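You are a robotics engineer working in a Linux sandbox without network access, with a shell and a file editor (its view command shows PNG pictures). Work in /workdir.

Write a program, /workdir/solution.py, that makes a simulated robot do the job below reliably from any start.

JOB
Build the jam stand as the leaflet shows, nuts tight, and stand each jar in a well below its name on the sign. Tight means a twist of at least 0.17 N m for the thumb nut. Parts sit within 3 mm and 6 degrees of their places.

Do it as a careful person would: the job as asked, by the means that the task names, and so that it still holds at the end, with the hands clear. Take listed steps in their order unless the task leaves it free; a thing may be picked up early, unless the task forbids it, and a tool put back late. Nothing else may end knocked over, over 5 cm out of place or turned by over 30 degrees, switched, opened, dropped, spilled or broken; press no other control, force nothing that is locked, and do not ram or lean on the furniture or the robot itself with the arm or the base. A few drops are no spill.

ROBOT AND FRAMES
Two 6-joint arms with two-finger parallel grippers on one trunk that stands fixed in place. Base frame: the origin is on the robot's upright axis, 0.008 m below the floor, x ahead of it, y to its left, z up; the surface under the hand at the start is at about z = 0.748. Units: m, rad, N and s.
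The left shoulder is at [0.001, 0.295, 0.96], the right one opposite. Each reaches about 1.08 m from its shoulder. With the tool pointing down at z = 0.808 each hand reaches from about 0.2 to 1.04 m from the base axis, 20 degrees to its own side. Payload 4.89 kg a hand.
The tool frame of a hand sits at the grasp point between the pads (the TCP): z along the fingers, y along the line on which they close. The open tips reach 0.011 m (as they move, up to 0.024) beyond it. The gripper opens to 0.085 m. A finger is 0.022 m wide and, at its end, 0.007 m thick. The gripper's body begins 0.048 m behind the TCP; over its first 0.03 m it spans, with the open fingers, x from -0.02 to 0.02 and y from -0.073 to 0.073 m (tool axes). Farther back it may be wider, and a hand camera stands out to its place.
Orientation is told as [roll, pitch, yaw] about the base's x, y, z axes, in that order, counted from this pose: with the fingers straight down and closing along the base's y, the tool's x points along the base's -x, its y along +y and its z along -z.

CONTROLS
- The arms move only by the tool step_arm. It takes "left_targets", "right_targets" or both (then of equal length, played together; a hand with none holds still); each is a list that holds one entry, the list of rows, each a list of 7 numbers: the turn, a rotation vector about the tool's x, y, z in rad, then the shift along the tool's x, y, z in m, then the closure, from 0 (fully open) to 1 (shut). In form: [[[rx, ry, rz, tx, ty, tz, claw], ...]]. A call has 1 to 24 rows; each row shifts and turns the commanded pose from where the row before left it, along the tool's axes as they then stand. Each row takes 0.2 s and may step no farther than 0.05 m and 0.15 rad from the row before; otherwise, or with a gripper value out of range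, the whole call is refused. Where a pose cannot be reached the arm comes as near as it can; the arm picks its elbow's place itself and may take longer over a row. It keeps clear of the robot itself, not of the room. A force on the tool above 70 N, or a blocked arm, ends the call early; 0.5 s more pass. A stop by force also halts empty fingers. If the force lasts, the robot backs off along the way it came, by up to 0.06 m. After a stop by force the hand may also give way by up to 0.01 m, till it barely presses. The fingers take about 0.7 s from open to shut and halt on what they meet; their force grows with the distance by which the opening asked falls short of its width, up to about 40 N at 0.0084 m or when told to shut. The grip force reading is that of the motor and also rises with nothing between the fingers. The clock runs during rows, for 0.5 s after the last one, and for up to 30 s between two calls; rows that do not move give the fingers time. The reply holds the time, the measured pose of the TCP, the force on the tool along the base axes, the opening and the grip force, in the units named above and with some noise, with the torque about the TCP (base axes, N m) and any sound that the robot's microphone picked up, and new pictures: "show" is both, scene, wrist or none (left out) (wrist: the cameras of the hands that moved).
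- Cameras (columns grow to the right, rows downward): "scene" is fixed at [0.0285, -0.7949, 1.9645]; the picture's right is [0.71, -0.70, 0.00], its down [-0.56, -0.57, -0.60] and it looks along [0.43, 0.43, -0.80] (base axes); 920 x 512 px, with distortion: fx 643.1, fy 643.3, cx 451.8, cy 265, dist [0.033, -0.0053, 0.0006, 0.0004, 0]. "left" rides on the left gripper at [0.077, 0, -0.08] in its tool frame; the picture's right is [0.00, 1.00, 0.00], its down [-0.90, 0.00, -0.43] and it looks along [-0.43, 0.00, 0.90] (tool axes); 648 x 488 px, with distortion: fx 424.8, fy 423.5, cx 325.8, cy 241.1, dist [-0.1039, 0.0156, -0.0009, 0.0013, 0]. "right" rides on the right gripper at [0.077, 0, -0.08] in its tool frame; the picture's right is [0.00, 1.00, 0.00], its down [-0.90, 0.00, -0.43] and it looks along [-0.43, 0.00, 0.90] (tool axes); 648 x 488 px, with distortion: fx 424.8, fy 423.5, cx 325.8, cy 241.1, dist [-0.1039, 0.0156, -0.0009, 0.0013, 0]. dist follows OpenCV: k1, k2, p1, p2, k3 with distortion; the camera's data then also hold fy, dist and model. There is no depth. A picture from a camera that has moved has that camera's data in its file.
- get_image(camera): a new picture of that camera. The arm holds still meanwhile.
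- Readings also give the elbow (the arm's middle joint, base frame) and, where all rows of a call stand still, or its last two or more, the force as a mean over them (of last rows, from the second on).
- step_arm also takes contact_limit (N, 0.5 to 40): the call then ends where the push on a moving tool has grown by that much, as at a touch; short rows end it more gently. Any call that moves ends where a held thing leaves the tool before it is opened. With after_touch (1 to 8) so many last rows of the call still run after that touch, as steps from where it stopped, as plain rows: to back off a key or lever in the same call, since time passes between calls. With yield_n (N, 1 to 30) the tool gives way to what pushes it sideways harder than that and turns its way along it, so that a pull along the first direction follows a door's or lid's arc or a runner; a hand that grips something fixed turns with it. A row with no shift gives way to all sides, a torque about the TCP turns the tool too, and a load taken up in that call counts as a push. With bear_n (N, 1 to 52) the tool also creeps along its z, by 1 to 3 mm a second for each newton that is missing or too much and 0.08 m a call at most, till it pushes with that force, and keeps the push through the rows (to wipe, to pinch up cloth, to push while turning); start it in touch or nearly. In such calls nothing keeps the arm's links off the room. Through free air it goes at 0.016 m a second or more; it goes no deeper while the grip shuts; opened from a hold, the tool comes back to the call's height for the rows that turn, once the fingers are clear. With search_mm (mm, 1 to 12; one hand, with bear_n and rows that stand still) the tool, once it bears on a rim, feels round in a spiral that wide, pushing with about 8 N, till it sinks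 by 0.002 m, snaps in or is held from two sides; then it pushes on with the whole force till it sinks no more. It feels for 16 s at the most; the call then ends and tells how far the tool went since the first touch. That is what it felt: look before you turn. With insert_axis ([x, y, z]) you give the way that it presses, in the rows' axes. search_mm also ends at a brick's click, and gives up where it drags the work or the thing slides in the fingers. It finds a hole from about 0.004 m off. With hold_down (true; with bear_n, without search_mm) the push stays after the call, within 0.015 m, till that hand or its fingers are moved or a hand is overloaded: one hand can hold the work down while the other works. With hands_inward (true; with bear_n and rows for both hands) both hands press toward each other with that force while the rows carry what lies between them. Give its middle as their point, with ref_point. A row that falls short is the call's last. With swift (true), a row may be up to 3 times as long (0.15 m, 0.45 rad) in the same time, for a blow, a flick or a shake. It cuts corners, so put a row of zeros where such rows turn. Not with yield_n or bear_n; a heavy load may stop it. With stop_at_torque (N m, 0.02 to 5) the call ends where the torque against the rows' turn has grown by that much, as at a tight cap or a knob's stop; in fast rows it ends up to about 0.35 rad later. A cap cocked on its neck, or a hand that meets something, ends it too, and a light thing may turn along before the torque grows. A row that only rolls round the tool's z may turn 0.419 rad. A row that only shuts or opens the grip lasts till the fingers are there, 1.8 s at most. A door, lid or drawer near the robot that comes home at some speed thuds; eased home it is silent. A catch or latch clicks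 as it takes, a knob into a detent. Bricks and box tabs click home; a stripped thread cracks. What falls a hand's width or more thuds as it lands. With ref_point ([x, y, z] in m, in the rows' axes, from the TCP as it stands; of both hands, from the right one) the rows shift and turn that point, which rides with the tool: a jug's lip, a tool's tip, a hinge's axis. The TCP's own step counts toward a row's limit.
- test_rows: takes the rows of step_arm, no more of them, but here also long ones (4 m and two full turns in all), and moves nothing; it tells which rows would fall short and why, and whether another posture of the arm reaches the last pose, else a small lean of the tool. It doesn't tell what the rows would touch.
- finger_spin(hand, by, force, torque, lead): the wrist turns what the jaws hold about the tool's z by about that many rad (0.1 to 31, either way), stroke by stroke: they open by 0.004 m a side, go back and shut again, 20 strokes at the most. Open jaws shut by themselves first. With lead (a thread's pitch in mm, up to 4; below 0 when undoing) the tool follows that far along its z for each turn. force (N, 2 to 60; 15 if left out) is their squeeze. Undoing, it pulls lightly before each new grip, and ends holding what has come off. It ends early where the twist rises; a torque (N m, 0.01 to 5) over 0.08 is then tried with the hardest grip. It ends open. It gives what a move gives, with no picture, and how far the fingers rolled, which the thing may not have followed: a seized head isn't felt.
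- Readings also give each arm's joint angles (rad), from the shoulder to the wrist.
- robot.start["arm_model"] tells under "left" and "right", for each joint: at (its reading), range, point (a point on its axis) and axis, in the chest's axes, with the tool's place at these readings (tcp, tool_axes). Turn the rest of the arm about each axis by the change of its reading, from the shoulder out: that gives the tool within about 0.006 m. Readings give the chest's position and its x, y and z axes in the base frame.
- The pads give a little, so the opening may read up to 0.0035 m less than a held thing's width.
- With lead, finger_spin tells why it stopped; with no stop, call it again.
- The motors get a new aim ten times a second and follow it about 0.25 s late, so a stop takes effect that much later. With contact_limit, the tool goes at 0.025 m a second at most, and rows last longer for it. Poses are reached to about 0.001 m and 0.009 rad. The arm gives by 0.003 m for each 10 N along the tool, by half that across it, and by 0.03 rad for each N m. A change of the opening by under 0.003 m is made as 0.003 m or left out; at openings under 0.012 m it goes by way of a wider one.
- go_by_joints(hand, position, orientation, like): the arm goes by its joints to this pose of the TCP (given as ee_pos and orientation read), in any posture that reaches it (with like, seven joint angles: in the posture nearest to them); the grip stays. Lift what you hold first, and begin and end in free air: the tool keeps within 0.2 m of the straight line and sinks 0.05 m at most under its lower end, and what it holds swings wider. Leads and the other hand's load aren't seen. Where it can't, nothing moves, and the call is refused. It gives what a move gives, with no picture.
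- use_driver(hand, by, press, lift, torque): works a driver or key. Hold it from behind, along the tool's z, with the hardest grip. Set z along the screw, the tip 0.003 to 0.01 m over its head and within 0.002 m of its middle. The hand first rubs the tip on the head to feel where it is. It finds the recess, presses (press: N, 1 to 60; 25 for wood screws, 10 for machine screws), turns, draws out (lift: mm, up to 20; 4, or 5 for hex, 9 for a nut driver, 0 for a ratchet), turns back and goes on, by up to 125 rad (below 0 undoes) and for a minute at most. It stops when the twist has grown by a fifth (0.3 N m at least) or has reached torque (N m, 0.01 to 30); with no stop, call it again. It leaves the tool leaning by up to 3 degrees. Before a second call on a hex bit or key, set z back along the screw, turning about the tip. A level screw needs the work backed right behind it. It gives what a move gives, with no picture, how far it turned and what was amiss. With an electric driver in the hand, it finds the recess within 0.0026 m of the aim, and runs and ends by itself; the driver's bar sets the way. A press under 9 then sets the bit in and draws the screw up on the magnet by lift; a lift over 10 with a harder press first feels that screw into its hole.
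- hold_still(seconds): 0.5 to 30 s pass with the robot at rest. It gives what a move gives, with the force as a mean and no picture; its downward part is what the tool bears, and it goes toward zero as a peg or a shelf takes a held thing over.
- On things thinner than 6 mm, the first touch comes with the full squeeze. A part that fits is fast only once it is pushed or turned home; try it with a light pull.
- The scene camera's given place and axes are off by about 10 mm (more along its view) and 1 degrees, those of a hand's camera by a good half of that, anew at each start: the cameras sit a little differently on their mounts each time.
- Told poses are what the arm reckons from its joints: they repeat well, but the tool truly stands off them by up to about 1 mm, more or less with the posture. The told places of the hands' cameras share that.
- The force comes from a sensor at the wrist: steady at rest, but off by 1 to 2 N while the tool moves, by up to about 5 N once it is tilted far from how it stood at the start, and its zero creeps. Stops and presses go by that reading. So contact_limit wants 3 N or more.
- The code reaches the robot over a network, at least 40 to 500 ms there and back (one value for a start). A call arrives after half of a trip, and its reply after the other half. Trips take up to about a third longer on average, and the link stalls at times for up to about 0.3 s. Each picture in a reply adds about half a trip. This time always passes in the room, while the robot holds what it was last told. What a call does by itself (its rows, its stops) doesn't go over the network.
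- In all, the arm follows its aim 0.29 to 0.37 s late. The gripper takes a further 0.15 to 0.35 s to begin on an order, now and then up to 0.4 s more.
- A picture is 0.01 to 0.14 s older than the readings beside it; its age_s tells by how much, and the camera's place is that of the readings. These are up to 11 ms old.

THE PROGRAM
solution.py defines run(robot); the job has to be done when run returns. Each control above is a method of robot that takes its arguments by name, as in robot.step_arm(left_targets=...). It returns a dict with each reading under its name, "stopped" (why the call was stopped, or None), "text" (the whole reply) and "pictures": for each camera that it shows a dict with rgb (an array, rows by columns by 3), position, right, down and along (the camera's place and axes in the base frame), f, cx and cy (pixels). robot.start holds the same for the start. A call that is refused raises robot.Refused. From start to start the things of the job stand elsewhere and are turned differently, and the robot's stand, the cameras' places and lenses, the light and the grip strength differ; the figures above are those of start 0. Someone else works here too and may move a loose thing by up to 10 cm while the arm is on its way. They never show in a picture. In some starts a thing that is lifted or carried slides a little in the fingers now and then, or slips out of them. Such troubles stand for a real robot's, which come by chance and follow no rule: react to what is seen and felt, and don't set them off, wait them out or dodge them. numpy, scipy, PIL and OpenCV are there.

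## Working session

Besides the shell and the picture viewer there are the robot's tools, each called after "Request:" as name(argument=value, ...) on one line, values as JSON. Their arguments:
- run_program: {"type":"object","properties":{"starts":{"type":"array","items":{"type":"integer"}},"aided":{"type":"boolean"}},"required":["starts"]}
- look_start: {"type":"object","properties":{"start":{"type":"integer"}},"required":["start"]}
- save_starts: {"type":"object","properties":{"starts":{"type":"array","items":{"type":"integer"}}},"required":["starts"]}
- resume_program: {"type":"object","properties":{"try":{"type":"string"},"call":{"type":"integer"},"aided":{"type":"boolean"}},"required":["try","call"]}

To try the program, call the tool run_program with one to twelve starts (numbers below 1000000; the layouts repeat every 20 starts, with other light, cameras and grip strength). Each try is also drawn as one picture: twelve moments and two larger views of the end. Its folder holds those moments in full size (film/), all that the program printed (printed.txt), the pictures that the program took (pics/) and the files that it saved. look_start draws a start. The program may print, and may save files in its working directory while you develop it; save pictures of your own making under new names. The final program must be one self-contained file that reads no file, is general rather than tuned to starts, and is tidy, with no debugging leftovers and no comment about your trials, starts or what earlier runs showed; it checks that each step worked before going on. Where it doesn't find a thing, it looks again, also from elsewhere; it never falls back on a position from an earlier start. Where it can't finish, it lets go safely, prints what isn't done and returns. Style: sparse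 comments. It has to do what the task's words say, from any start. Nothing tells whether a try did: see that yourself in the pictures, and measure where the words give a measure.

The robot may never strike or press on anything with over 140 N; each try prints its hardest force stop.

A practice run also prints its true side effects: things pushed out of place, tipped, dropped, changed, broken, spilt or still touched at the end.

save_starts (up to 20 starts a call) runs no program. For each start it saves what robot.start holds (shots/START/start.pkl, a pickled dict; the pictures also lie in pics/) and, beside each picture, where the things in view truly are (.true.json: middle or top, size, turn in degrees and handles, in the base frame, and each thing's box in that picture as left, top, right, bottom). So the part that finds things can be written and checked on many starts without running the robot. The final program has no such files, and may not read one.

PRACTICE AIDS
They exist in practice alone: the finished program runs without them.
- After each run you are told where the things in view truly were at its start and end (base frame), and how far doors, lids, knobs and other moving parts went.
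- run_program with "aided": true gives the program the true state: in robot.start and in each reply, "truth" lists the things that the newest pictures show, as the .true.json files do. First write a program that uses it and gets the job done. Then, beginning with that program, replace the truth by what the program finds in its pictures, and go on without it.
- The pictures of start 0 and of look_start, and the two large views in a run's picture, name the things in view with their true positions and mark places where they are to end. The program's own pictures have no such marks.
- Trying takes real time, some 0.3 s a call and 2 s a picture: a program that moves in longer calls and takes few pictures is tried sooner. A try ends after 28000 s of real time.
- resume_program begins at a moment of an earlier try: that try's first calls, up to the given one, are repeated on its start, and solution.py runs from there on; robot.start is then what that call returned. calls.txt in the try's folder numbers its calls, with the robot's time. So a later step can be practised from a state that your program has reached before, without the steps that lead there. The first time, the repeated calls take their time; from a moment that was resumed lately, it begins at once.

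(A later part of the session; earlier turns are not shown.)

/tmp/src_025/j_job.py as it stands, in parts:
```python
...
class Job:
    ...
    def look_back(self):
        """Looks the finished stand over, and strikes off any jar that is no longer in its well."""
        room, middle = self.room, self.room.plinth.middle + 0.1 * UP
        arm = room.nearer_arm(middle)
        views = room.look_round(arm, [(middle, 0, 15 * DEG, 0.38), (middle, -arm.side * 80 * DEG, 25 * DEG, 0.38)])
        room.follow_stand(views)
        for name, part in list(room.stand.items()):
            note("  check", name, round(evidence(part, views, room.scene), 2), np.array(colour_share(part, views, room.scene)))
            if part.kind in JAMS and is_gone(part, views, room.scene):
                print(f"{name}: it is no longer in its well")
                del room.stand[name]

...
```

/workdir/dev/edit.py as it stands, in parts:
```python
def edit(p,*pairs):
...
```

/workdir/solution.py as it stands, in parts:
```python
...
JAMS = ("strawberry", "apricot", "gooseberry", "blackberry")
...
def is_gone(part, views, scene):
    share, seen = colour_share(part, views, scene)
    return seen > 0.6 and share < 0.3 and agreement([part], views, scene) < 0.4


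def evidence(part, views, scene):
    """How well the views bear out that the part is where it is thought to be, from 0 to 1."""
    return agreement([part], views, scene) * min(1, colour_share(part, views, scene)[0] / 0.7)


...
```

```bash
cd /workdir && python dev/dl.py runs/026_start15 | cut -c1-700; grep -n "GIVEN\|  check\|!!\|DROP\|^==" runs/026_start15/log.txt | cut -c1-170 | tail -50; cat runs/026_start15/printed.txt | tail -5
```

```text
### runs/026_start15 
uppgoojar@368 (goo l3) D12/35 !left arm was stopped on its way !gooseberry slipped out of the fingers F399[0.55 -0.29 0.763 up0.0 ev0.8] (goo r34R) (goo l6) 
uppaprjar@444 (apr l3) D40/43 
uppstrjar@466 (str l3) D41/46 F498[0.72 0.01 0.830 up-0.2 ev0.9] (str r21) D8/30 F527[0.73 0.03 0.832 up-0.3 ev0.9] (str r26) D0/29 F556[0.73 0.03 0.831 up-0.3 ev0.9] (str r48R) D1/30 F585[0.73 0.02 0.831 up-0.3 ev1.0] (str r22) D15/28 GIVEN UP 
lowaprjar@595 (apr r1) D18/47 !right arm was stopped on its way 
lowstrjar@662 (str r2) D62/65 
uppstrjar@724 !unseen GIVEN UP 
uppstrjar@728 !unseen GIVEN UP
358:  check lower shelf 0.98 [0.91 0.79]
359:  check upper shelf 0.93 [0.76 0.86]
360:  check sign 0.59 [0.46 1.96]
361:  check upper blackberry jar 0.74 [0.95 1.27]
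362:  check upper gooseberry jar 0.82 [0.99 1.27]
363:  check upper apricot jar 0.88 [0.93 1.27]
364:  check lower apricot jar 0.97 [0.93 1.27]
365:  check lower gooseberry jar 0.91 [0.98 1.27]
366:  check lower strawberry jar 0.92 [0.99 1.27]
367:  check lower blackberry jar 0.97 [0.99 1.27]
369:!! upper strawberry jar no strawberry is to be seen
370:!! upper strawberry jar no strawberry is to be seen
371:!! upper strawberry jar no strawberry is to be seen
372:!! upper strawberry jar no strawberry is to be seen
373:!! upper strawberry jar no strawberry is to be seen
374:GIVEN UP upper strawberry jar
376:  check plinth 0.91 [0.91 0.53]
377:  check left cheek 0.51 [0.4  0.43]
378:  check right cheek 0.96 [0.88 0.49]
379:  check rail 0.0 [0.   0.01]
380:  check lower shelf 0.97 [0.92 0.79]
381:  check upper shelf 0.92 [0.76 0.86]
382:  check sign 0.58 [0.46 1.96]
383:  check upper blackberry jar 0.74 [0.94 1.27]
384:  check upper gooseberry jar 0.82 [0.99 1.27]
385:  check upper apricot jar 0.86 [0.92 1.27]
386:  check lower apricot jar 0.97 [0.93 1.27]
387:  check lower gooseberry jar 0.9 [0.98 1.27]
388:  check lower strawberry jar 0.94 [0.99 1.27]
389:  check lower blackberry jar 1.0 [0.98 1.27]
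391:!! upper strawberry jar no strawberry is to be seen
392:!! upper strawberry jar no strawberry is to be seen
393:!! upper strawberry jar no strawberry is to be seen
394:!! upper strawberry jar no strawberry is to be seen
395:!! upper strawberry jar no strawberry is to be seen
396:GIVEN UP upper strawberry jar
398:  check plinth 0.89 [0.9  0.53]
399:  check left cheek 0.49 [0.39 0.43]
400:  check right cheek 0.92 [0.89 0.49]
401:  check rail 0.0 [0.   0.01]
402:  check lower shelf 0.97 [0.9  0.79]
403:  check upper shelf 0.93 [0.76 0.86]
404:  check sign 0.57 [0.46 1.95]
405:  check upper blackberry jar 0.75 [0.95 1.27]
406:  check upper gooseberry jar 0.82 [0.99 1.27]
407:  check upper apricot jar 0.85 [0.92 1.27]
408:  check lower apricot jar 0.96 [0.92 1.27]
409:  check lower gooseberry jar 0.93 [0.98 1.27]
410:  check lower strawberry jar 0.94 [0.99 1.27]
411:  check lower blackberry jar 0.99 [0.98 1.27]
```

```bash
cd /workdir && python dev/dl.py runs/026_start101 | cut -c1-1200
```

```text
### runs/026_start101 
uppblajar@361 (bla r1) D6/25 F390[0.60 -0.32 0.771 up0.0 ev0.9] (bla r6) 
uppgoojar@421 (goo r4) D25/38 F452[0.75 -0.20 0.841 up0.4 ev0.9] (goo r6) D8/27 F480[0.77 -0.21 0.844 up0.9 ev1.0] (goo r4) D5/22 F508[0.78 -0.15 0.839 up-0.3 ev0.9] (goo r21) D2/30 F536[0.78 -0.15 0.839 up-0.3 ev0.9] (goo l42R) D12/31 GIVEN UP 
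uppstrjar@580 (str r4) D43/58 F610[0.59 -0.26 0.771 up0.0 ev0.9] (str r4) 
lowblajar@641 (bla r1) !blackberry does not go into its place GIVEN UP 
lowgoojar@980 !blackberry does not go into its place GIVEN UP 
lowaprjar@1302 !blackberry does not go into its place GIVEN UP 
lowstrjar@1630 !blackberry does not go into its place GIVEN UP 
uppgoojar@1950 !blackberry does not go into its place GIVEN UP 
lowblajar@2263 !blackberry does not go into its place GIVEN UP 
lowgoojar@2577 !blackberry does not go into its place GIVEN UP 
lowaprjar@2890 !blackberry does not go into its place GIVEN UP 
lowstrjar@3204 !blackberry does not go into its place GIVEN UP 
uppgoojar@3523 !blackberry does not go into its place GIVEN UP 
lowblajar@3845 !blackberry does not go into its place GIVEN UP 
lowgoojar@4169 !blackberry does not go into its place GIVEN UP 
lowaprjar@4494 !blackberry does not go into its place GIVEN UP 
lowstrjar@4819 !blackberry does not go into its place GIVEN UP
```

```bash
cd /workdir && cat src/d_find.py; grep -h "  check" runs/026_*/log.txt | grep jar | awk '{print $5}' | sort -n | head -8 | tr '\n' ' '
```

```text
# ---------------------------------------------------------------- finding parts

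CELL = 0.003
RACK_PITCH = 0.04
WORKSPACE = np.array([(0.25, -0.9), (1.3, -0.9), (1.3, 0.95), (0.25, 0.95)])
LEVELS = dict(plinth=(10,), cheek=(45, 92, 128), rail=(23,), sign=(50, 78), shelf=(8,), nut=(10,))


def grid(area, z, cell=CELL):
    x, y = (np.arange(low, high, cell) for low, high in area.T)
    return np.stack(np.broadcast_arrays(x[:, None], y, z), -1)


def depth_in(region, points):
    """How far points lie inside a convex outline that runs anticlockwise."""
    inward = unit(np.roll(region, -1, 0) - region)[:, ::-1] * (-1, 1)
    return (points[..., :2] @ inward.T - (region * inward).sum(1)).min(-1)


def occupancy(views, images, points):
    """For each point the mean of the images, over the views that show it, and the number of those."""
    total, count = np.zeros((2,) + points.shape[:-1], np.float32)
    for view, image in zip(views, images):
        at = view.project(points)
        seen = sample(view.free, at, cv2.INTER_NEAREST)
        total += seen * sample(image, at)
        count += seen
    return (total / 255 + 0.03) / (count + 0.1), count


def guesses(kind, views, region, floor):
    """The likeliest poses of a part that stands on a floor, from level cuts through its colour in the views."""
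    shape, area = SHAPES[kind], np.array([region.min(0), region.max(0)])
    area = area + shape.radius * np.array([[-1], [1]])
    images = [view.tint(shape.colour) for view in views]
    levels = MM * np.array(LEVELS.get(kind, (43,)))
    cuts = [occupancy(views, images, grid(area, floor + z))[0] ** 2 for z in levels]
    half = CELL * np.ceil((shape.radius + 0.02) / CELL)
    patch = np.array([(-half, -half), (half + 1e-6, half + 1e-6)])
    steps = 1 if shape.round else 2 * int(np.pi * shape.radius / 0.006)
    yaws = np.linspace(-np.pi / 2, 1.5 * np.pi, steps, endpoint=False)
    if kind != "cheek":
        yaws = yaws[:(steps + 1) // 2]
    best, best_yaw = np.zeros((2,) + cuts[0].shape, np.float32)
    for yaw in yaws:
        score = 0
        for z, cut in zip(levels, cuts):
            distance = Part(kind, yawed(yaw)).distance(grid(patch, z))
            inside, ring = distance < 0, (distance > 0.006) & (distance < 0.016)
            score += cv2.filter2D(cut, -1, inside / inside.sum() - 0.7 * ring / ring.sum()) / len(cuts)
        best_yaw[score > best] = yaw
        best = np.maximum(best, score)
    places = grid(area, floor)
    best[depth_in(region, places) < 0] = 0
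    while best.max() > 0.08:
        index = np.unravel_index(best.argmax(), best.shape)
        T = pose(places[index]) @ yawed(best_yaw[index])
        yield Part(kind, T)
        best[(np.abs(apply(inverse(T), places)) < 0.008 + 0.2 * shape.high).all(-1)] = 0


def resting(parts, shift, rise, turn):
    """The freedom of parts that slide and turn on a level surface."""
    return Freedom(parts, (shift, shift, rise), (0, 0, turn), pose(parts[0].middle))


def colour_share(part, views, scene):
    """The share of the part's inside that shows its colour in the views, and how many whole views that rests on."""
    shape, points, values = part.shape, apply(part.T, part.shape.coloured), [np.zeros(1)]
    for view in views:
        at, eye = view.project(points), apply(inverse(part.T), view.eye)
        seen = (sample(view.free, at, cv2.INTER_NEAREST) > 0) & ~hidden(points, part, view, scene)
        seen &= ~drums_hide(shape.labels, eye, shape.coloured - eye, 0)
        values.append(sample(view.tint(shape.colour), at)[seen] / 255)
    values = np.concatenate(values)
    return values.mean(), len(values) / len(points)


def is_gone(part, views, scene):
    share, seen = colour_share(part, views, scene)
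    return seen > 0.6 and share < 0.3 and agreement([part], views, scene) < 0.4


def evidence(part, views, scene):
    """How well the views bear out that the part is where it is thought to be, from 0 to 1."""
    return agreement([part], views, scene) * min(1, colour_share(part, views, scene)[0] / 0.7)


def coverage(part, views):
    points = apply(part.T, part.shape.core)
    return np.max([sample(view.free, view.project(points), cv2.INTER_NEAREST) for view in views], 0).mean()


def settle(part, views, scene, rise=2):
    """Lays a resting part, known to within a few mm, on its edges in the views, and returns the evidence for it."""
    start, results = part.T, []
    for by_colour in (False, True):
        part.T = start
        if by_colour:
            fit([part], views, [resting([part], 8, rise, 4)], scene, (8, 4, 2), by_colour)
        search([part], views, resting([part], 3, rise, 1.5), scene, 10)
        fit([part], views, [resting([part], 3, rise, 2)], scene)
        results.append((evidence(part, views, scene), part.T))
        if results[-1][0] > 0.8:
            break
    score, part.T = max(results, key=lambda result: result[0])
    return score


def overlap(a, b):
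    return max((p.distance(apply(q.T, q.shape.core)) < 0).mean() for p, q in ((a, b), (b, a)))


def find(kind, number, views, scene, region, floor):
    """Up to so many parts of a kind that are not yet in the scene."""
    found, fair = [], []

    def vacant(part):
        return len(found) < number and all(overlap(part, other) < 0.1 for other in scene + found)

    beside_sign = [Part(kind, other.T @ pose((0, y, 0))) for other in scene for y in (-RACK_PITCH, RACK_PITCH)
                   if (kind, other.kind) == ("rail", "sign")]
    for part in itertools.islice(filter(vacant, itertools.chain(beside_sign, guesses(kind, views, region, floor))), 20):
        score = settle(part, views, scene + found) * min(1, coverage(part, views) / 0.7)
        note('  find', kind, part.middle, round(score, 2))
        if score > 0.5 and vacant(part):
            (found if score > 0.7 else fair).append(part)
        if len(found) == number:
            break
    for part in sorted(fair, key=lambda part: -evidence(part, views, scene + found)):
        if vacant(part):
            found.append(part)
    return found


def table_outline(views, floor):
    places = grid(WORKSPACE[::2], floor, 0.01)
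    bare = occupancy(views, [view.tint("table") for view in views], places)[0] > 0.7
    labels = ndimage.label(ndimage.binary_opening(bare, iterations=2))[0]
    sizes = np.bincount(labels.ravel())
    large = (labels > 0) & (sizes[labels] > 0.1 * sizes[1:].max())
    points = places[large][:, :2].astype(np.float32)
    front_corners = sorted(cv2.boxPoints(cv2.minAreaRect(points)), key=lambda corner: corner[0])[:2]
    return cv2.convexHull(np.vstack([points, front_corners]))[:, 0].astype(float)


def calibrate(parts, views, rounds, error=3, by_colour=False, wobble=0):
    """Fits the parts' places together with the way the cameras sit on their mounts."""
    cameras = {view.camera: view for view in views}
    mounts = [Freedom([view for view in views if view.camera is camera], (5, 5, 10), 0.7) for camera in cameras]
    places = [resting([part], error, error, error / 2) for part in parts]
    wobbles = [Freedom([view], 0.4, 0.05) for view in views if wobble]
    fit(parts, views, mounts + places + wobbles, parts, rounds, by_colour)
    for camera, view in cameras.items():
        camera.correction = inverse(view.told) @ view.T


def clutter_points(views, scene, region, floor):
    """Points in whatever else stands on the table: columns that no view shows as plain and empty."""
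    images = []
    for view in views:
        hsv = view.hsv()
        busy = cv2.morphologyEx(hsv[..., 2], cv2.MORPH_GRADIENT, np.ones((5, 5))) > 0.17
        marked = ((busy | (hsv[..., 1] > 0.28)) & (view.free > 0)).astype(np.uint8)
        images.append(255 * cv2.morphologyEx(marked, cv2.MORPH_CLOSE, np.ones((45, 45))))
    area = np.array([region.min(0), region.max(0) + (0.1, 0)])
    places = np.array([grid(area, floor + z, 0.015) for z in np.arange(0, 0.27, 0.02)])
    share, count = occupancy(views, images, places)
    filled = (share > 0.88) & (count > 0)
    filled[0] &= np.min([part.distance(places[1]) for part in scene], 0) > 0.035
    filled[0] = ndimage.binary_opening(filled[0] & (depth_in(region, places[0]) > -0.2), np.ones((4, 4)))
    return np.vstack([places[np.logical_and.accumulate(filled)], np.zeros(3)])


def face_colours(part, views, scene, points, outward):
    """The median colour of each of some points on a face, over the views that look onto it; NaN if none does."""
    points, outward = apply(part.T, np.asarray(points) * MM), part.T[:3, :3] @ outward
    colours = [np.full(points.shape, np.nan)]
    for view in views:
        at = view.project(points)
        seen = (unit(view.eye - points) @ outward > 0.2) & (sample(view.free, at, cv2.INTER_NEAREST) > 0)
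        seen &= ~hidden(points, part, view, scene)
        colours.append(np.where(seen[:, None], sample(view.smooth, at) / view.camera.white, np.nan))
    return np.ma.median(np.ma.masked_invalid(colours), 0).filled(np.nan)


def shows_label(plinth, views, scene):
    """Whether the plinth's front turns paler where the label's ends should be; None if these were not seen."""
    points = list(itertools.product([-100], (-70, -67, -64, -56, -53, -50, 70, 67, 64, 56, 53, 50), (7, 9, 11, 13)))
    green = face_colours(plinth, views, scene, points, (-1, 0, 0))[:, 1].reshape(2, 2, -1)
    ratios = (green[:, 1] / (green[:, 0] + 0.001))[~np.isnan(green).any(1)]
    note('  label', len(ratios), np.median(np.r_[ratios, 1]))
    return np.median(ratios) > 1.22 if len(ratios) >= 8 else None


def upside_down(part, views, scene):
    """Whether the part is a jar that shows paler on its shoulder than where its label should be."""
    sides = [yawed(angle)[:3, 0] for angle in np.arange(16) * np.pi / 8 if part.kind in JAMS]
    pale = [face_colours(part, views, scene, JAR[0] * out + np.outer((14.5, 33.5), UP), out).min(1) for out in sides]
    return np.nansum(np.diff(pale)) > 0


def read_sign(sign, views, scene):
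    """The jams in the order of the wells, from the colours of their name plates; None if they don't show."""
    points = [(x + dx, 4, z) for x in WELLS for dx in np.linspace(-22, 22, 9) for z in np.linspace(50, 76, 8)]
    rgb = np.nan_to_num(face_colours(sign, views, scene, points, (0, 1, 0))).astype(np.float32)
    hue, saturation, _ = cv2.split(cv2.cvtColor(rgb.reshape(4, -1, 3), cv2.COLOR_RGB2HSV))
    votes = {jam: ((abs(wrap((hue - np.mean(COLOURS[jam][0])) * DEG)) < 17 * DEG) & (saturation > 0.25)).mean(1)
             for jam in JAMS}
    order = max(itertools.permutations(JAMS), key=lambda jams: sum(votes[jam][i] for i, jam in enumerate(jams)))
    note('  sign', order, np.array([votes[j] for j in order]).round(2).tolist())
    return order if sum(votes[jam][i] > 0.12 for i, jam in enumerate(order)) >= 3 else None
0.74 0.74 0.74 0.75 0.8 0.82 0.82 0.82 
```

```bash
cd /workdir && cat src/e_arm.py; cat build.py
```

```text
# ---------------------------------------------------------------- moving an arm

class Trouble(Exception):
    """A step did not go as planned; it may be tried again."""


class Lost(Trouble):
    """A part is no longer where it was known to be."""

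    def __init__(self, part, message):
        super().__init__(f"the {part.kind} {message}")
        self.part = part


class Stuck(Exception):
    """The job cannot go on."""


class Arm:
    def __init__(self, robot, hand):
        self.robot, self.hand, self.side, self.reply = robot, hand, SIDE[hand], robot.start
        self.camera = Camera(inverse(self.T) @ told_pose(robot.start["pictures"][hand]))
        self.home = pose((0.45, self.side * 0.6, 1.1)) @ TOOL_DOWN
        self.aim, self.claw = self.T, 0.0
        self.load = self.grip = None

    def read(self, name):
        return np.array(self.reply[f"{self.hand}_{name}"], float)

    @property
    def T(self):
        return pose(self.read("ee_pos"), Rotation.from_euler("xyz", self.read("orientation")).as_matrix()) @ TOOL_DOWN

    @property
    def opening(self):
        return float(self.read("opening"))

    @property
    def wrench(self):
        return np.r_[self.read("contact_force"), self.read("moment")]

    def accept(self, reply, aim=None):
        """Takes in a reply's readings, and notices when the load has gone."""
        self.reply = reply
        self.aim = self.T if aim is None or reply["stopped"] else aim
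        if self.load:
            self.load.T = self.T @ inverse(self.grip)
            if self.opening < span(self.load, self.grip) - 0.0048:
                part, self.load = self.load, None
                raise Lost(part, "slipped out of the fingers")
        return reply["stopped"]

    def play(self, poses, rest=1, **options):
        """Runs one row for each pose; returns why the arm was stopped, if it was."""
        poses = [self.aim, *poses]
        poses += poses[-1:] * rest
        for first in range(0, len(poses) - 1, 24):
            batch = poses[first:first + 25]
            steps = [inverse(A) @ B for A, B in zip(batch, batch[1:])]
            rows = [np.r_[turn_of(step), step[:3, 3], self.claw].round(7).tolist() for step in steps]
            if self.accept(self.robot.step_arm(**{f"{self.hand}_targets": [rows]}, **options), batch[-1]):
                break
        return self.reply["stopped"]

    def fly(self, poses, **options):
        """Plays poses that end in free air, where the commanded pose cannot lie far from the measured one."""
        stopped = self.play(poses, **options)
        lag = inverse(self.T) @ self.aim
        self.aim = self.T @ pose(np.clip(lag[:3, 3], -0.0008, 0.0008), np.clip(turn_of(lag), -0.007, 0.007))
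        return stopped

    def line(self, A, B, step=0.04):
        """Poses from A to B, one a row, that set off and arrive gently."""
        rough = between(self.hand, A, B, (0, 0.1))
        turn = 10 * norm(turn_of(inverse(rough[0]) @ rough[1]))
        count = int(np.ceil(max(norm(B[:3, 3] - A[:3, 3]) / step, turn / 0.125, 0.1)))
        shares = np.cumsum(np.r_[0.4, np.ones(count - 1), 0.45, 0.15]) / count if count > 1 else (1,)
        return [within_reach(self.hand, T) for T in between(self.hand, A, B, shares)]

    def slide(self, T, step=0.02, **options):
        return self.fly(self.line(self.aim, T, step), **options)

    def feel(self, T, limit=4, step=0.004):
        """Goes slowly in a straight line and stops at a touch."""
        return self.slide(T, step, contact_limit=limit)

    def nudge(self, *shifts):
        """Makes small shifts with a pause after each, and returns the force and moment at rest."""
        self.play([shifted(self.aim, shift) for shift in np.cumsum(shifts, 0).repeat(2, 0)], rest=3)
        return self.wrench

    def align(self, T, tolerance):
        """Goes to a pose with an exact heading: the wrist stops a little differently after each swing."""
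        self.slide(T)
        for attempt in range(10):
            miss = turn_of(T @ inverse(self.T))[2]
            if abs(miss) < tolerance + 0.0002 * attempt:
                break
            swings = (0.4 * miss + (-1) ** attempt * (0.015 + 0.0023 * attempt), 0.4 * miss)
            self.play([pose(self.aim[:3, 3], (yawed(angle) @ self.aim)[:3, :3]) for angle in swings])

    def set_fingers(self, opening):
        self.claw = float(np.clip(1 - opening / OPEN, 0, 1))
        self.play([], rest=2)

    def spin(self, by, torque):
        """Turns a nut, stroke by stroke; returns why that ended early, if it did."""
        reply = self.robot.finger_spin(hand=self.hand, by=by, force=15, torque=torque, lead=PITCH if by > 0 else -PITCH)
        stopped = self.accept(reply)
        self.claw = float(np.clip(1 - self.opening / OPEN, 0, 1))
        return stopped or ""

    def look(self):
        picture = self.robot.get_image(camera=self.hand)["pictures"][self.hand]
        return View(picture, self.camera, self.opening)

    def spheres(self):
        return Posture(self.hand, self.T).spheres(self.opening)

    def swept(self, poses, slack):
        """The spheres of arm and load at each pose; the load's grow by a share of their distance from the fingers."""
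        centres, radii = Posture(self.hand, poses).spheres(self.opening)
        if self.load:
            points = apply(inverse(self.grip), self.load.shape.rims[::2, :3])
            centres = np.concatenate([centres, [apply(T, points) for T in poses]], 1)
            radii = np.r_[radii, slack * (0.04 + norm(points))]
        return centres, radii
# build.py [final] [stop=<step name>] [state=<file>] [extra=<file>]
import sys,glob,re,base64,zlib,pickle,ast
src=''.join(open(f).read() for f in sorted(glob.glob('/workdir/src/*.py')))
o=dict(a.split('=') for a in sys.argv[1:] if '=' in a)
if 'final' in sys.argv:
    L=src.split('\n'); drop=set()
    for n in ast.walk(ast.parse(src)):
        if isinstance(n,ast.Expr) and isinstance(n.value,ast.Call) and getattr(n.value.func,'id','')=='note': drop|=set(range(n.lineno-1,n.end_lineno))
    src='\n'.join(l for i,l in enumerate(L) if i not in drop)
else:
    st=base64.b64encode(zlib.compress(open(o['state'],'rb').read())).decode() if 'state' in o else ''
    if st: print('resume at call',pickle.load(open(o['state'],'rb'))['calls'])
    src+=open('/workdir/dev/hooks.py').read()+'\nSTOP_AT=%r\nSTATE=%r\n'%(o.get('stop','').replace('_',' '),st)
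    if 'extra' in o: src+=open(o['extra']).read()
compile(src,'solution.py','exec'); open('/workdir/solution.py','w').write(src); print(src.count('\n'),'lines')
```

```bash
cd /workdir && python - <<'E'
from dev.edit import edit
edit('src/j_job.py',("if part.kind in JAMS and is_gone(part, views, room.scene):","if part.kind in JAMS and evidence(part, views, room.scene) < 0.45:"))
E
python build.py final && awk 'length>120{print FILENAME": "FNR}' solution.py; grep -n "note\|checkpoint\|dump(\|show(\|open(" solution.py; python -m pyflakes solution.py 2>&1 | head; sed -n 1,400p solution.py
```

```text
2149 lines
python3.13: No module named pyflakes
"""Builds the jam stand in the leaflet's order and stands the jars below their names."""
import itertools
from collections import Counter
from functools import partial

import cv2
import numpy as np
from scipy import ndimage
from scipy.spatial import KDTree
from scipy.spatial.transform import Rotation

MM = 0.001
DEG = np.pi / 180
UP = np.array([0.0, 0.0, 1.0])
HANDS = ("left", "right")


# ---------------------------------------------------------------- poses

def pose(position=(0, 0, 0), turn=(0, 0, 0)):
    """A 4 x 4 pose from a position and a rotation vector or matrix."""
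    T = np.eye(4)
    turn = np.asarray(turn, float)
    T[:3, :3] = turn if turn.ndim == 2 else cv2.Rodrigues(turn)[0]
    T[:3, 3] = position
    return T


def inverse(T):
    return np.linalg.inv(T)


def apply(T, points):
    return np.asarray(points, float) @ T[:3, :3].T + T[:3, 3]


def shifted(T, by):
    return pose(T[:3, 3] + by, T[:3, :3])


def yawed(angle):
    return pose(turn=(0, 0, angle))


def pitched(angle):
    return pose(turn=(0, angle, 0))


def rolled(angle):
    return pose(turn=(angle, 0, 0))


def turn_of(T):
    return Rotation.from_matrix(T[:3, :3]).as_rotvec()


def yaw_of(T):
    return np.arctan2(T[1, 0], T[0, 0])


def wrap(angle):
    return (angle + np.pi) % (2 * np.pi) - np.pi


def norm(v):
    return np.linalg.norm(v, axis=-1)


def unit(v):
    return v / np.maximum(norm(v), 1e-12)[..., None]


def swing(a, b):
    """The smallest rotation vector that takes direction a to direction b."""
    axis = np.cross(a, b)
    return unit(axis) * np.arctan2(norm(axis), a @ b)


HALF_TURN = yawed(np.pi)
TOOL_DOWN = pose(turn=np.diag([-1.0, 1.0, -1.0]))
CAMERA_MOUNT = pose((0.077, 0, -0.08), np.array([[0, 1, 0], [-0.9028, 0, -0.43], [-0.43, 0, 0.9028]]).T)


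def viewpoint(target, distance, heading, slant):
    """The tool pose whose camera sees the target along a heading, slanted from the vertical."""
    T = yawed(heading) @ pitched(25.5 * DEG - slant) @ TOOL_DOWN
    camera = T @ CAMERA_MOUNT
    return shifted(T, np.asarray(target) - distance * camera[:3, 2] - camera[:3, 3])


# ---------------------------------------------------------------- shapes of the parts (mm)

SPAN = 130.0                    # from the stand's middle to each cheek
SLOT = (90.6, 6.7, 12.0)        # half length, half width, depth
STEPS = (50.0, 100.0)           # heights of a cheek's two treads
STUDS = (-55.0, 21.0)
STUD = (3.0, 22.0)              # radius, length
PITCH = 1.0
RISERS = (-14.0, 62.0)
NOTCH = (76.0, 4.6, 15.0)       # a cheek's notches: from its middle, half width, depth
HALVING = (6.7, 12.0)           # the notches of rail and sign: half width, depth
WELLS = (81.0, 27.0, -27.0, -81.0)
WELL = (22.1, 8.0)              # radius, depth
HOLE = 3.6
NUT = (12.4, 16.0, 3.25)         # radius, height, bore radius
COLLAR = (6.5, 4.8)             # under the nut: radius, height
JAR = (21.5, 48.0)              # radius, height
LABEL = (11.7, 30.0)            # a jar's label: lower and upper edge
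JAMS = ("strawberry", "apricot", "gooseberry", "blackberry")


class Shape:
    """A solid made of boxes and upright cylinders, with points along its edges."""

    def __init__(self, colour):
        self.colour = colour
        self.boxes, self.drums, self.labels, self.rims, self.flanks = [], [], [], [], []

    def line(self, a, b, face1, face2, width1, width2, hollow=False):
        a, b = np.asarray(a, float), np.asarray(b, float)
        length = norm(b - a)
        count = int(max(2, min(length / 3, 6 + length / 12)))
        for t in np.linspace(2.5, length - 2.5, count):
            self.rims.append([*(a + t * unit(b - a)), *unit(b - a), *face1, *face2, width1, width2, hollow])

    def plate(self, cuts, lows, highs, thickness):
        """A plate in the x-z plane, made of upright strips side by side."""
        strips = list(zip(cuts, cuts[1:], lows, highs))
        self.boxes += [[(x0, -thickness / 2, lo), (x1, thickness / 2, hi)] for x0, x1, lo, hi in strips]
        outline = [(x, 0, lo) for x0, x1, lo, _ in strips for x in (x0, x1)]
        outline += [(x, 0, hi) for x0, x1, _, hi in strips[::-1] for x in (x1, x0)]
        corners = np.array([p for p in outline if outline.count(p) == 1], float)
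        sides = np.roll(corners, -1, 0) - corners
        y = np.array([0.0, 1.0, 0.0])
        faces = np.cross(y, unit(sides))
        for i, p in enumerate(corners):
            for out in (y, -y):
                start = p + out * thickness / 2
                self.line(start, start + sides[i], out, faces[i], min(highs) - min(lows), thickness)
            self.line(p - y * thickness / 2, p + y * thickness / 2, faces[i - 1], faces[i],
                      norm(sides[i - 1]), norm(sides[i]), hollow=sides[i] @ faces[i - 1] > 0)
        return self

    def circle(self, x, y, z, radius, top_width, wall_height, count, inward=False, under=False):
        for angle in (np.arange(count) + 0.5) * 2 * np.pi / count:
            out = np.array([np.cos(angle), np.sin(angle), 0])
            self.rims.append([*((x, y, z) + radius * out), *np.cross(UP, out), *(-UP if under else UP),
                              *(-out if inward else out), top_width, wall_height, False])
        return self

    def label(self, radius, heights):
        self.labels.append(np.array([0, 0, radius, *heights]) * MM)
        for z, angle in itertools.product(heights, np.arange(24) * np.pi / 12):
            out = np.array([np.cos(angle), np.sin(angle), 0])
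            self.rims.append([*(radius * out + z * UP), *np.cross(UP, out), *out, *out, 6, 6, False])

    def drum(self, x, y, radius, low, high, outline=()):
        self.drums.append((x, y, radius, low, high))
        self.flanks += [(x, y, z, radius) for z in outline]
        return self

    def finish(self):
        self.boxes = np.array(self.boxes, float).reshape(-1, 2, 3) * MM
        self.drums = np.array(self.drums, float).reshape(-1, 5) * MM
        self.flanks = np.array(self.flanks, float).reshape(-1, 4) * MM
        self.rims = np.array(self.rims, float)
        self.rims[:, [0, 1, 2, 12, 13]] *= MM
        self.high = self.rims[:, :3].max(0)
        self.low = self.high * (-1, -1, 0)
        self.middle = (self.low + self.high) / 2
        self.radius = norm(self.high - self.middle)
        self.width = 2 * self.high[1]
        self.round = len(self.boxes) == 0
        spots = np.random.default_rng(0).uniform(self.low, self.high, (4000, 3))
        spots = spots[self.distance(spots) < -0.002]
        self.core = self.coloured = spots[:120]
        if self.labels:
            self.core = spots[spots[:, 2] > (JAR[1] - 9) * MM][:120]
            self.coloured = spots[np.digitize(spots[:, 2] / MM, LABEL) != 1][:120]
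        ring = np.exp(2j * np.pi * np.arange(12) / 12)
        self.hulls = [np.array(list(itertools.product(*box.T))) for box in self.boxes]
        self.hulls += [np.array([(x + p.real, y + p.imag, z) for p in radius * ring for z in ends])
                       for x, y, radius, *ends in self.drums]
        return self

    def distance(self, points):
        """Signed distance of points, given in the shape's frame, from its surface."""
        result = np.full(points.shape[:-1], np.inf)
        for low, high in self.boxes:
            q = np.maximum(low - points, points - high)
            result = np.minimum(result, norm(np.maximum(q, 0)) + np.minimum(q.max(-1), 0))
        for x, y, radius, low, high in self.drums:
            q = np.stack([norm(points[..., :2] - (x, y)) - radius,
                          np.maximum(low - points[..., 2], points[..., 2] - high)], -1)
            result = np.minimum(result, norm(np.maximum(q, 0)) + np.minimum(q.max(-1), 0))
        return result

    def hides(self, eye, points, margin):
        """Which of the points lie behind the shape, grown by a margin, as seen from the eye."""
        rays = points - eye + 1e-12
        return boxes_hide(self.boxes, eye, rays, margin) | drums_hide(self.drums, eye, rays, margin)


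def drums_hide(drums, eye, rays, margin):
    hidden = np.zeros(len(rays), bool)
    for x, y, radius, low, high in drums:
        off = eye[:2] - (x, y)
        a, b = (rays[:, :2] ** 2).sum(1), rays[:, :2] @ off
        square = b * b - a * (off @ off - (radius + margin) ** 2)
        root = np.sqrt(np.maximum(square, 0))
        ends = (np.array([[low - margin], [high + margin]]) - eye[2]) / rays[:, 2]
        enter = np.maximum((-b - root) / a, ends.min(0))
        leave = np.minimum((-b + root) / a, ends.max(0))
        hidden |= (square > 0) & (enter < np.minimum(leave, 1)) & (leave > 0)
    return hidden


def boxes_hide(boxes, eye, rays, margin):
    hidden = np.zeros(len(rays), bool)
    for low, high in boxes:
        a, b = (low - margin - eye) / rays, (high + margin - eye) / rays
        enter, leave = np.minimum(a, b).max(1), np.maximum(a, b).min(1)
        hidden |= (enter < np.minimum(leave, 1)) & (leave > 0)
    return hidden


def make_shapes():
    """Each frame lies in the middle of the underside. The plinth's and a cheek's x run from front to back;
    the x of rail, shelf and sign runs along them, and the sign's names face its +y."""
    plinth = Shape("walnut").plate((-100, 100), (0,), (20,), 320)
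    length, width, depth = SLOT
    for y, s in itertools.product((-SPAN, SPAN), (-1, 1)):
        plinth.line((-length, y + s * width, 20), (length, y + s * width, 20), UP, (0, -s, 0), 20, 1000)
        plinth.line((s * length, y - width, 20), (s * length, y + width, 20), UP, (-s, 0, 0), 10, 1000)

    at, half, depth = NOTCH
    cheek = Shape("beech").plate(
        (-90, -at - half, -at + half, *RISERS, at - half, at + half, 90), (0,) * 7,
        (STEPS[0], STEPS[0] - depth, STEPS[0], STEPS[1], 135, 135 - depth, 135), 12)
    for x, z in zip(STUDS, STEPS):
        cheek.drum(x, 0, STUD[0], z, z + STUD[1])

    half, depth = HALVING
    cuts = (-144, -SPAN - half, -SPAN + half, SPAN - half, SPAN + half, 144)
    rail = Shape("pine").plate(cuts, (0, depth, 0, depth, 0), (26,) * 5, 8)
    sign = Shape("blue").plate(cuts, (0, depth, 0, depth, 0), (85,) * 5, 8)

    shelf = Shape("beech").plate((-150, 150), (0,), (14,), 58)
    for x in WELLS:
        shelf.circle(x, 0, 14, WELL[0], 7, 1000, 24, inward=True)
    for x in (-SPAN, SPAN):
        shelf.circle(x, 0, 14, HOLE, 15, 1000, 12, inward=True)

    radius, height, bore = NUT
    nut = Shape("brass").drum(0, 0, radius, COLLAR[1], height, outline=(6, 8.5, 11, 13.5))
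    nut.circle(0, 0, height, radius, 9, height, 28).circle(0, 0, height, bore, 9, 1000, 12, inward=True)
    nut.circle(0, 0, COLLAR[1], radius, 9, height, 20, under=True)
    nut.drum(0, 0, COLLAR[0], 0, COLLAR[1]).circle(0, 0, 0, COLLAR[0], 3, COLLAR[1], 12, under=True)
    nut.circle(0, 0, 0, bore, 3, 1000, 12, inward=True, under=True)

    shapes = dict(plinth=plinth, cheek=cheek, rail=rail, sign=sign, shelf=shelf, nut=nut)
    radius, height = JAR
    for jam in JAMS:
        jar = Shape(jam).drum(0, 0, radius, 0, height, outline=(4, 7, 10, 31, 33, 40, 43, 46))
        jar.circle(0, 0, height - 0.3, radius - 0.5, 40, 10, 36).label(radius, LABEL)
        shapes[jam] = jar.circle(0, 0, 0.8, radius - 0.7, 0.1, 8, 28, under=True)
    shapes["cheek rack"] = Shape("pine").plate((-60, 60), (0,), (21,), 40)
    shapes["sign rack"] = Shape("pine").plate((-60, 60), (0,), (15,), 70)
    return {kind: shape.finish() for kind, shape in shapes.items()}


SHAPES = make_shapes()


class Part:
    def __init__(self, kind, T, strayed=False):
        self.kind, self.shape, self.T, self.strayed = kind, SHAPES[kind], T, strayed

    @property
    def middle(self):
        return apply(self.T, self.shape.middle)

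    @property
    def bottom(self):
        return apply(self.T, np.vstack(self.shape.hulls))[:, 2].min()

    def distance(self, points):
        return self.shape.distance(apply(inverse(self.T), points))


# ---------------------------------------------------------------- the robot's own body

SIDE = dict(left=1, right=-1)
OPEN = 0.085
FULL_STRETCH = 0.8135
FULL_ROLL = 169 * DEG


def tip_reach(opening):
    """How far the finger tips stand beyond the TCP; the fingers swing on links as they close."""
    return np.sqrt(0.0571 ** 2 - (opening / 2 - 0.005) ** 2) - 0.0327


def hand_spheres(opening):
    """Centres in the tool frame and radii of spheres that fill the fingers, the hand, its camera and bracket."""
    half, tip = opening / 2 / MM, tip_reach(opening) / MM
    shut = 1 - opening / OPEN
    finger = [(x, half + 3.5, tip - 3.2, 3.8) for x in (-7.8, 0, 7.8)]
    finger += [(x, half + 10.5, tip - back, 4.7) for x in (-7, 0, 7) for back in (12, 20, 28, 36)]
    knee, hip = np.array([half + 24, tip - 52]), np.array([60 - 7 * shut, -87 + 24 * shut])
    finger += [(x, *p, 7) for x in (-7, 7) for p in (knee + (-8, 8), *np.linspace(knee, hip, 5))]
    finger += [(x, 0.5 * half + 11, -54, 10) for x in (-10, 10)]
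    spheres = [(x, side * y, z, r) for x, y, z, r in finger for side in (-1, 1)]
    spheres += [(0, y, -83, 22) for y in (-25, 0, 25)] + [(0, 0, -z, 42) for z in range(120, 290, 32)]
    spheres += [(83, y, -94, 17) for y in (-10, 10)] + [(62, 0, -122, 20)]
    spheres += [(-45, y, z, 17) for y in (-6, 6) for z in (-104, -125)]
    return np.array(spheres) * MM


class Posture:
    """How an arm stands for each of a stack of tool poses."""

    def __init__(self, hand, poses):
        self.poses, side = np.asarray(poses), SIDE[hand]
        self.shoulder = np.array([0.06, side * 0.42, 0.96])
        x, z = self.poses[..., :3, 0], self.poses[..., :3, 2]
        wrist = self.poses[..., :3, 3] - 0.242 * z - self.shoulder
        self.pan = np.arctan2(wrist[..., 1], wrist[..., 0])
        self.pan += side * np.arcsin(np.minimum(0.134 / norm(wrist[..., :2]), 1))
        self.ahead = np.stack([np.cos(self.pan), np.sin(self.pan), 0 * self.pan], -1)
        self.outward = side * np.cross(UP, self.ahead)
        self.link = side * unit(np.cross(z, self.outward))
        self.joint = wrist - 0.1 * self.link
        self.stretch = np.hypot((self.joint * self.ahead).sum(-1), self.joint[..., 2])
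        self.roll = np.arctan2((x * np.cross(z, self.link)).sum(-1), -(x * self.link).sum(-1))
        self.possible = (self.stretch < FULL_STRETCH) & ((self.joint * self.ahead).sum(-1) > 0.2)
        self.possible &= (abs(self.roll) < FULL_ROLL) & (abs((z * self.outward).sum(-1)) < 0.8)

    def spheres(self, opening):
        """Centres and radii of spheres that fill hand and arm; the robot keeps a wide berth round the upper arm."""
        hand = hand_spheres(opening)
        centres = hand[:, :3] @ self.poses[..., :3, :3].swapaxes(-1, -2) + self.poses[..., None, :3, 3]
        bend = np.arccos(np.clip((self.stretch ** 2 + 0.392 ** 2 - 0.425 ** 2) / (2 * 0.392 * self.stretch), -1, 1))
        slope = (bend - np.arcsin(self.joint[..., 2] / self.stretch))[..., None]
        back = UP * np.sin(slope) - self.ahead * np.cos(slope)
        offsets = [0.05 * self.link, -0.02 * self.link] + [d * self.outward for d in (0.05, 0.1, 0.15)]
        offsets += [0.127 * self.outward + d * back for d in np.arange(0.06, 0.4, 0.06)]
        arm = np.stack(offsets, -2) + (self.shoulder + self.joint)[..., None, :]
        upper = np.linspace(-0.138 * self.outward, self.joint + 0.392 * back, 7, axis=-2)[..., 2:, :] + self.shoulder
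        return np.concatenate([centres, arm, upper], -2), np.r_[hand[:, 3], [0.048] * len(offsets), [0.085] * 5]


def within_reach(hand, T):
    """The pose, drawn toward the shoulder if the arm cannot stretch so far."""
    for _ in range(3):
        posture = Posture(hand, T)
        T = shifted(T, -posture.ahead * max(0, posture.stretch - FULL_STRETCH))
    return T


def between(hand, A, B, shares):
    """Poses on the way from A to B; the wrist rolls the way round that its stop leaves free."""
    ends = []
    for T in (A, B):
        lean, posture = swing(-UP, T[:3, 2]), Posture(hand, T)
        spin, unwound = yaw_of(pose(turn=-lean) @ T @ TOOL_DOWN), posture.pan + posture.roll
        ends.append(np.r_[T[:3, 3], lean, unwound + wrap(spin - unwound)])
    steps = ends[0] + np.outer(shares, ends[1] - ends[0])
    return [pose(step[:3], step[3:6]) @ yawed(step[6]) @ TOOL_DOWN for step in steps]


def gaps_to(parts, centres, radii, far=0.06):
    """For each sphere the gap to the nearest of the parts, up to far."""
    flat, sizes = centres.reshape(-1, 3), np.broadcast_to(radii, centres.shape[:-1]).ravel()
    gaps = np.full(len(flat), far)
    for part in parts:
        local = apply(inverse(part.T), flat)
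        near = np.ones(len(flat), bool)
        for axis in range(3):
            near &= abs(local[:, axis]) < part.shape.high[axis] + sizes + far
        gaps[near] = np.minimum(gaps[near], part.shape.distance(local[near]) - sizes[near])
    return gaps.reshape(centres.shape[:-1])


# ---------------------------------------------------------------- pictures

COLOURS = dict(  # ranges of hue, saturation and value, with the table taken as white
    table=((-190, 190), (-1, 0.11), (0.55, 1.6)),
    walnut=((10, 30), (0.25, 0.82), (0.08, 0.76)),
    beech=((22, 38), (0.33, 0.76), (0.42, 1.50)),
    pine=((27, 78), (0.115, 0.46), (0.58, 1.50)),
    blue=((-135, -106), (0.28, 1.1), (0.08, 1.2)),
    brass=((33.5, 58), (0.5, 1.1), (0.20, 1.8)),
    strawberry=((-16, 8), (0.42, 1.1), (0.25, 1.6)),
    apricot=((18, 35), (0.60, 1.1), (0.70, 1.7)),
    gooseberry=((65, 105), (0.33, 1.1), (0.20, 1.4)),
    blackberry=((-104, -65), (0.26, 1.1), (0.08, 1.2)))
SHEENS = dict(  # the same for shiny faces that mirror the lamp or the dark hand
    brass=[((46, 82), (0.22, 0.7), (0.85, 1.8)), ((26, 40), (0.86, 1.1), (0.20, 0.75))],
    apricot=[((20, 37), (0.37, 1.1), (0.88, 1.8))])
```

```bash
cd /workdir && sed -i 's/^NUT = (12.4, 16.0, 3.25)         #/NUT = (12.4, 16.0, 3.25)        #/' src/b_shapes.py && python build.py final && cp solution.py /tmp/final_027.py && rm -rf /tmp/src_027 && cp -r src /tmp/src_027 && df -h /workdir | tail -1
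```

```text
2149 lines
/dev/vda        252G   12G   70G  15% /
```

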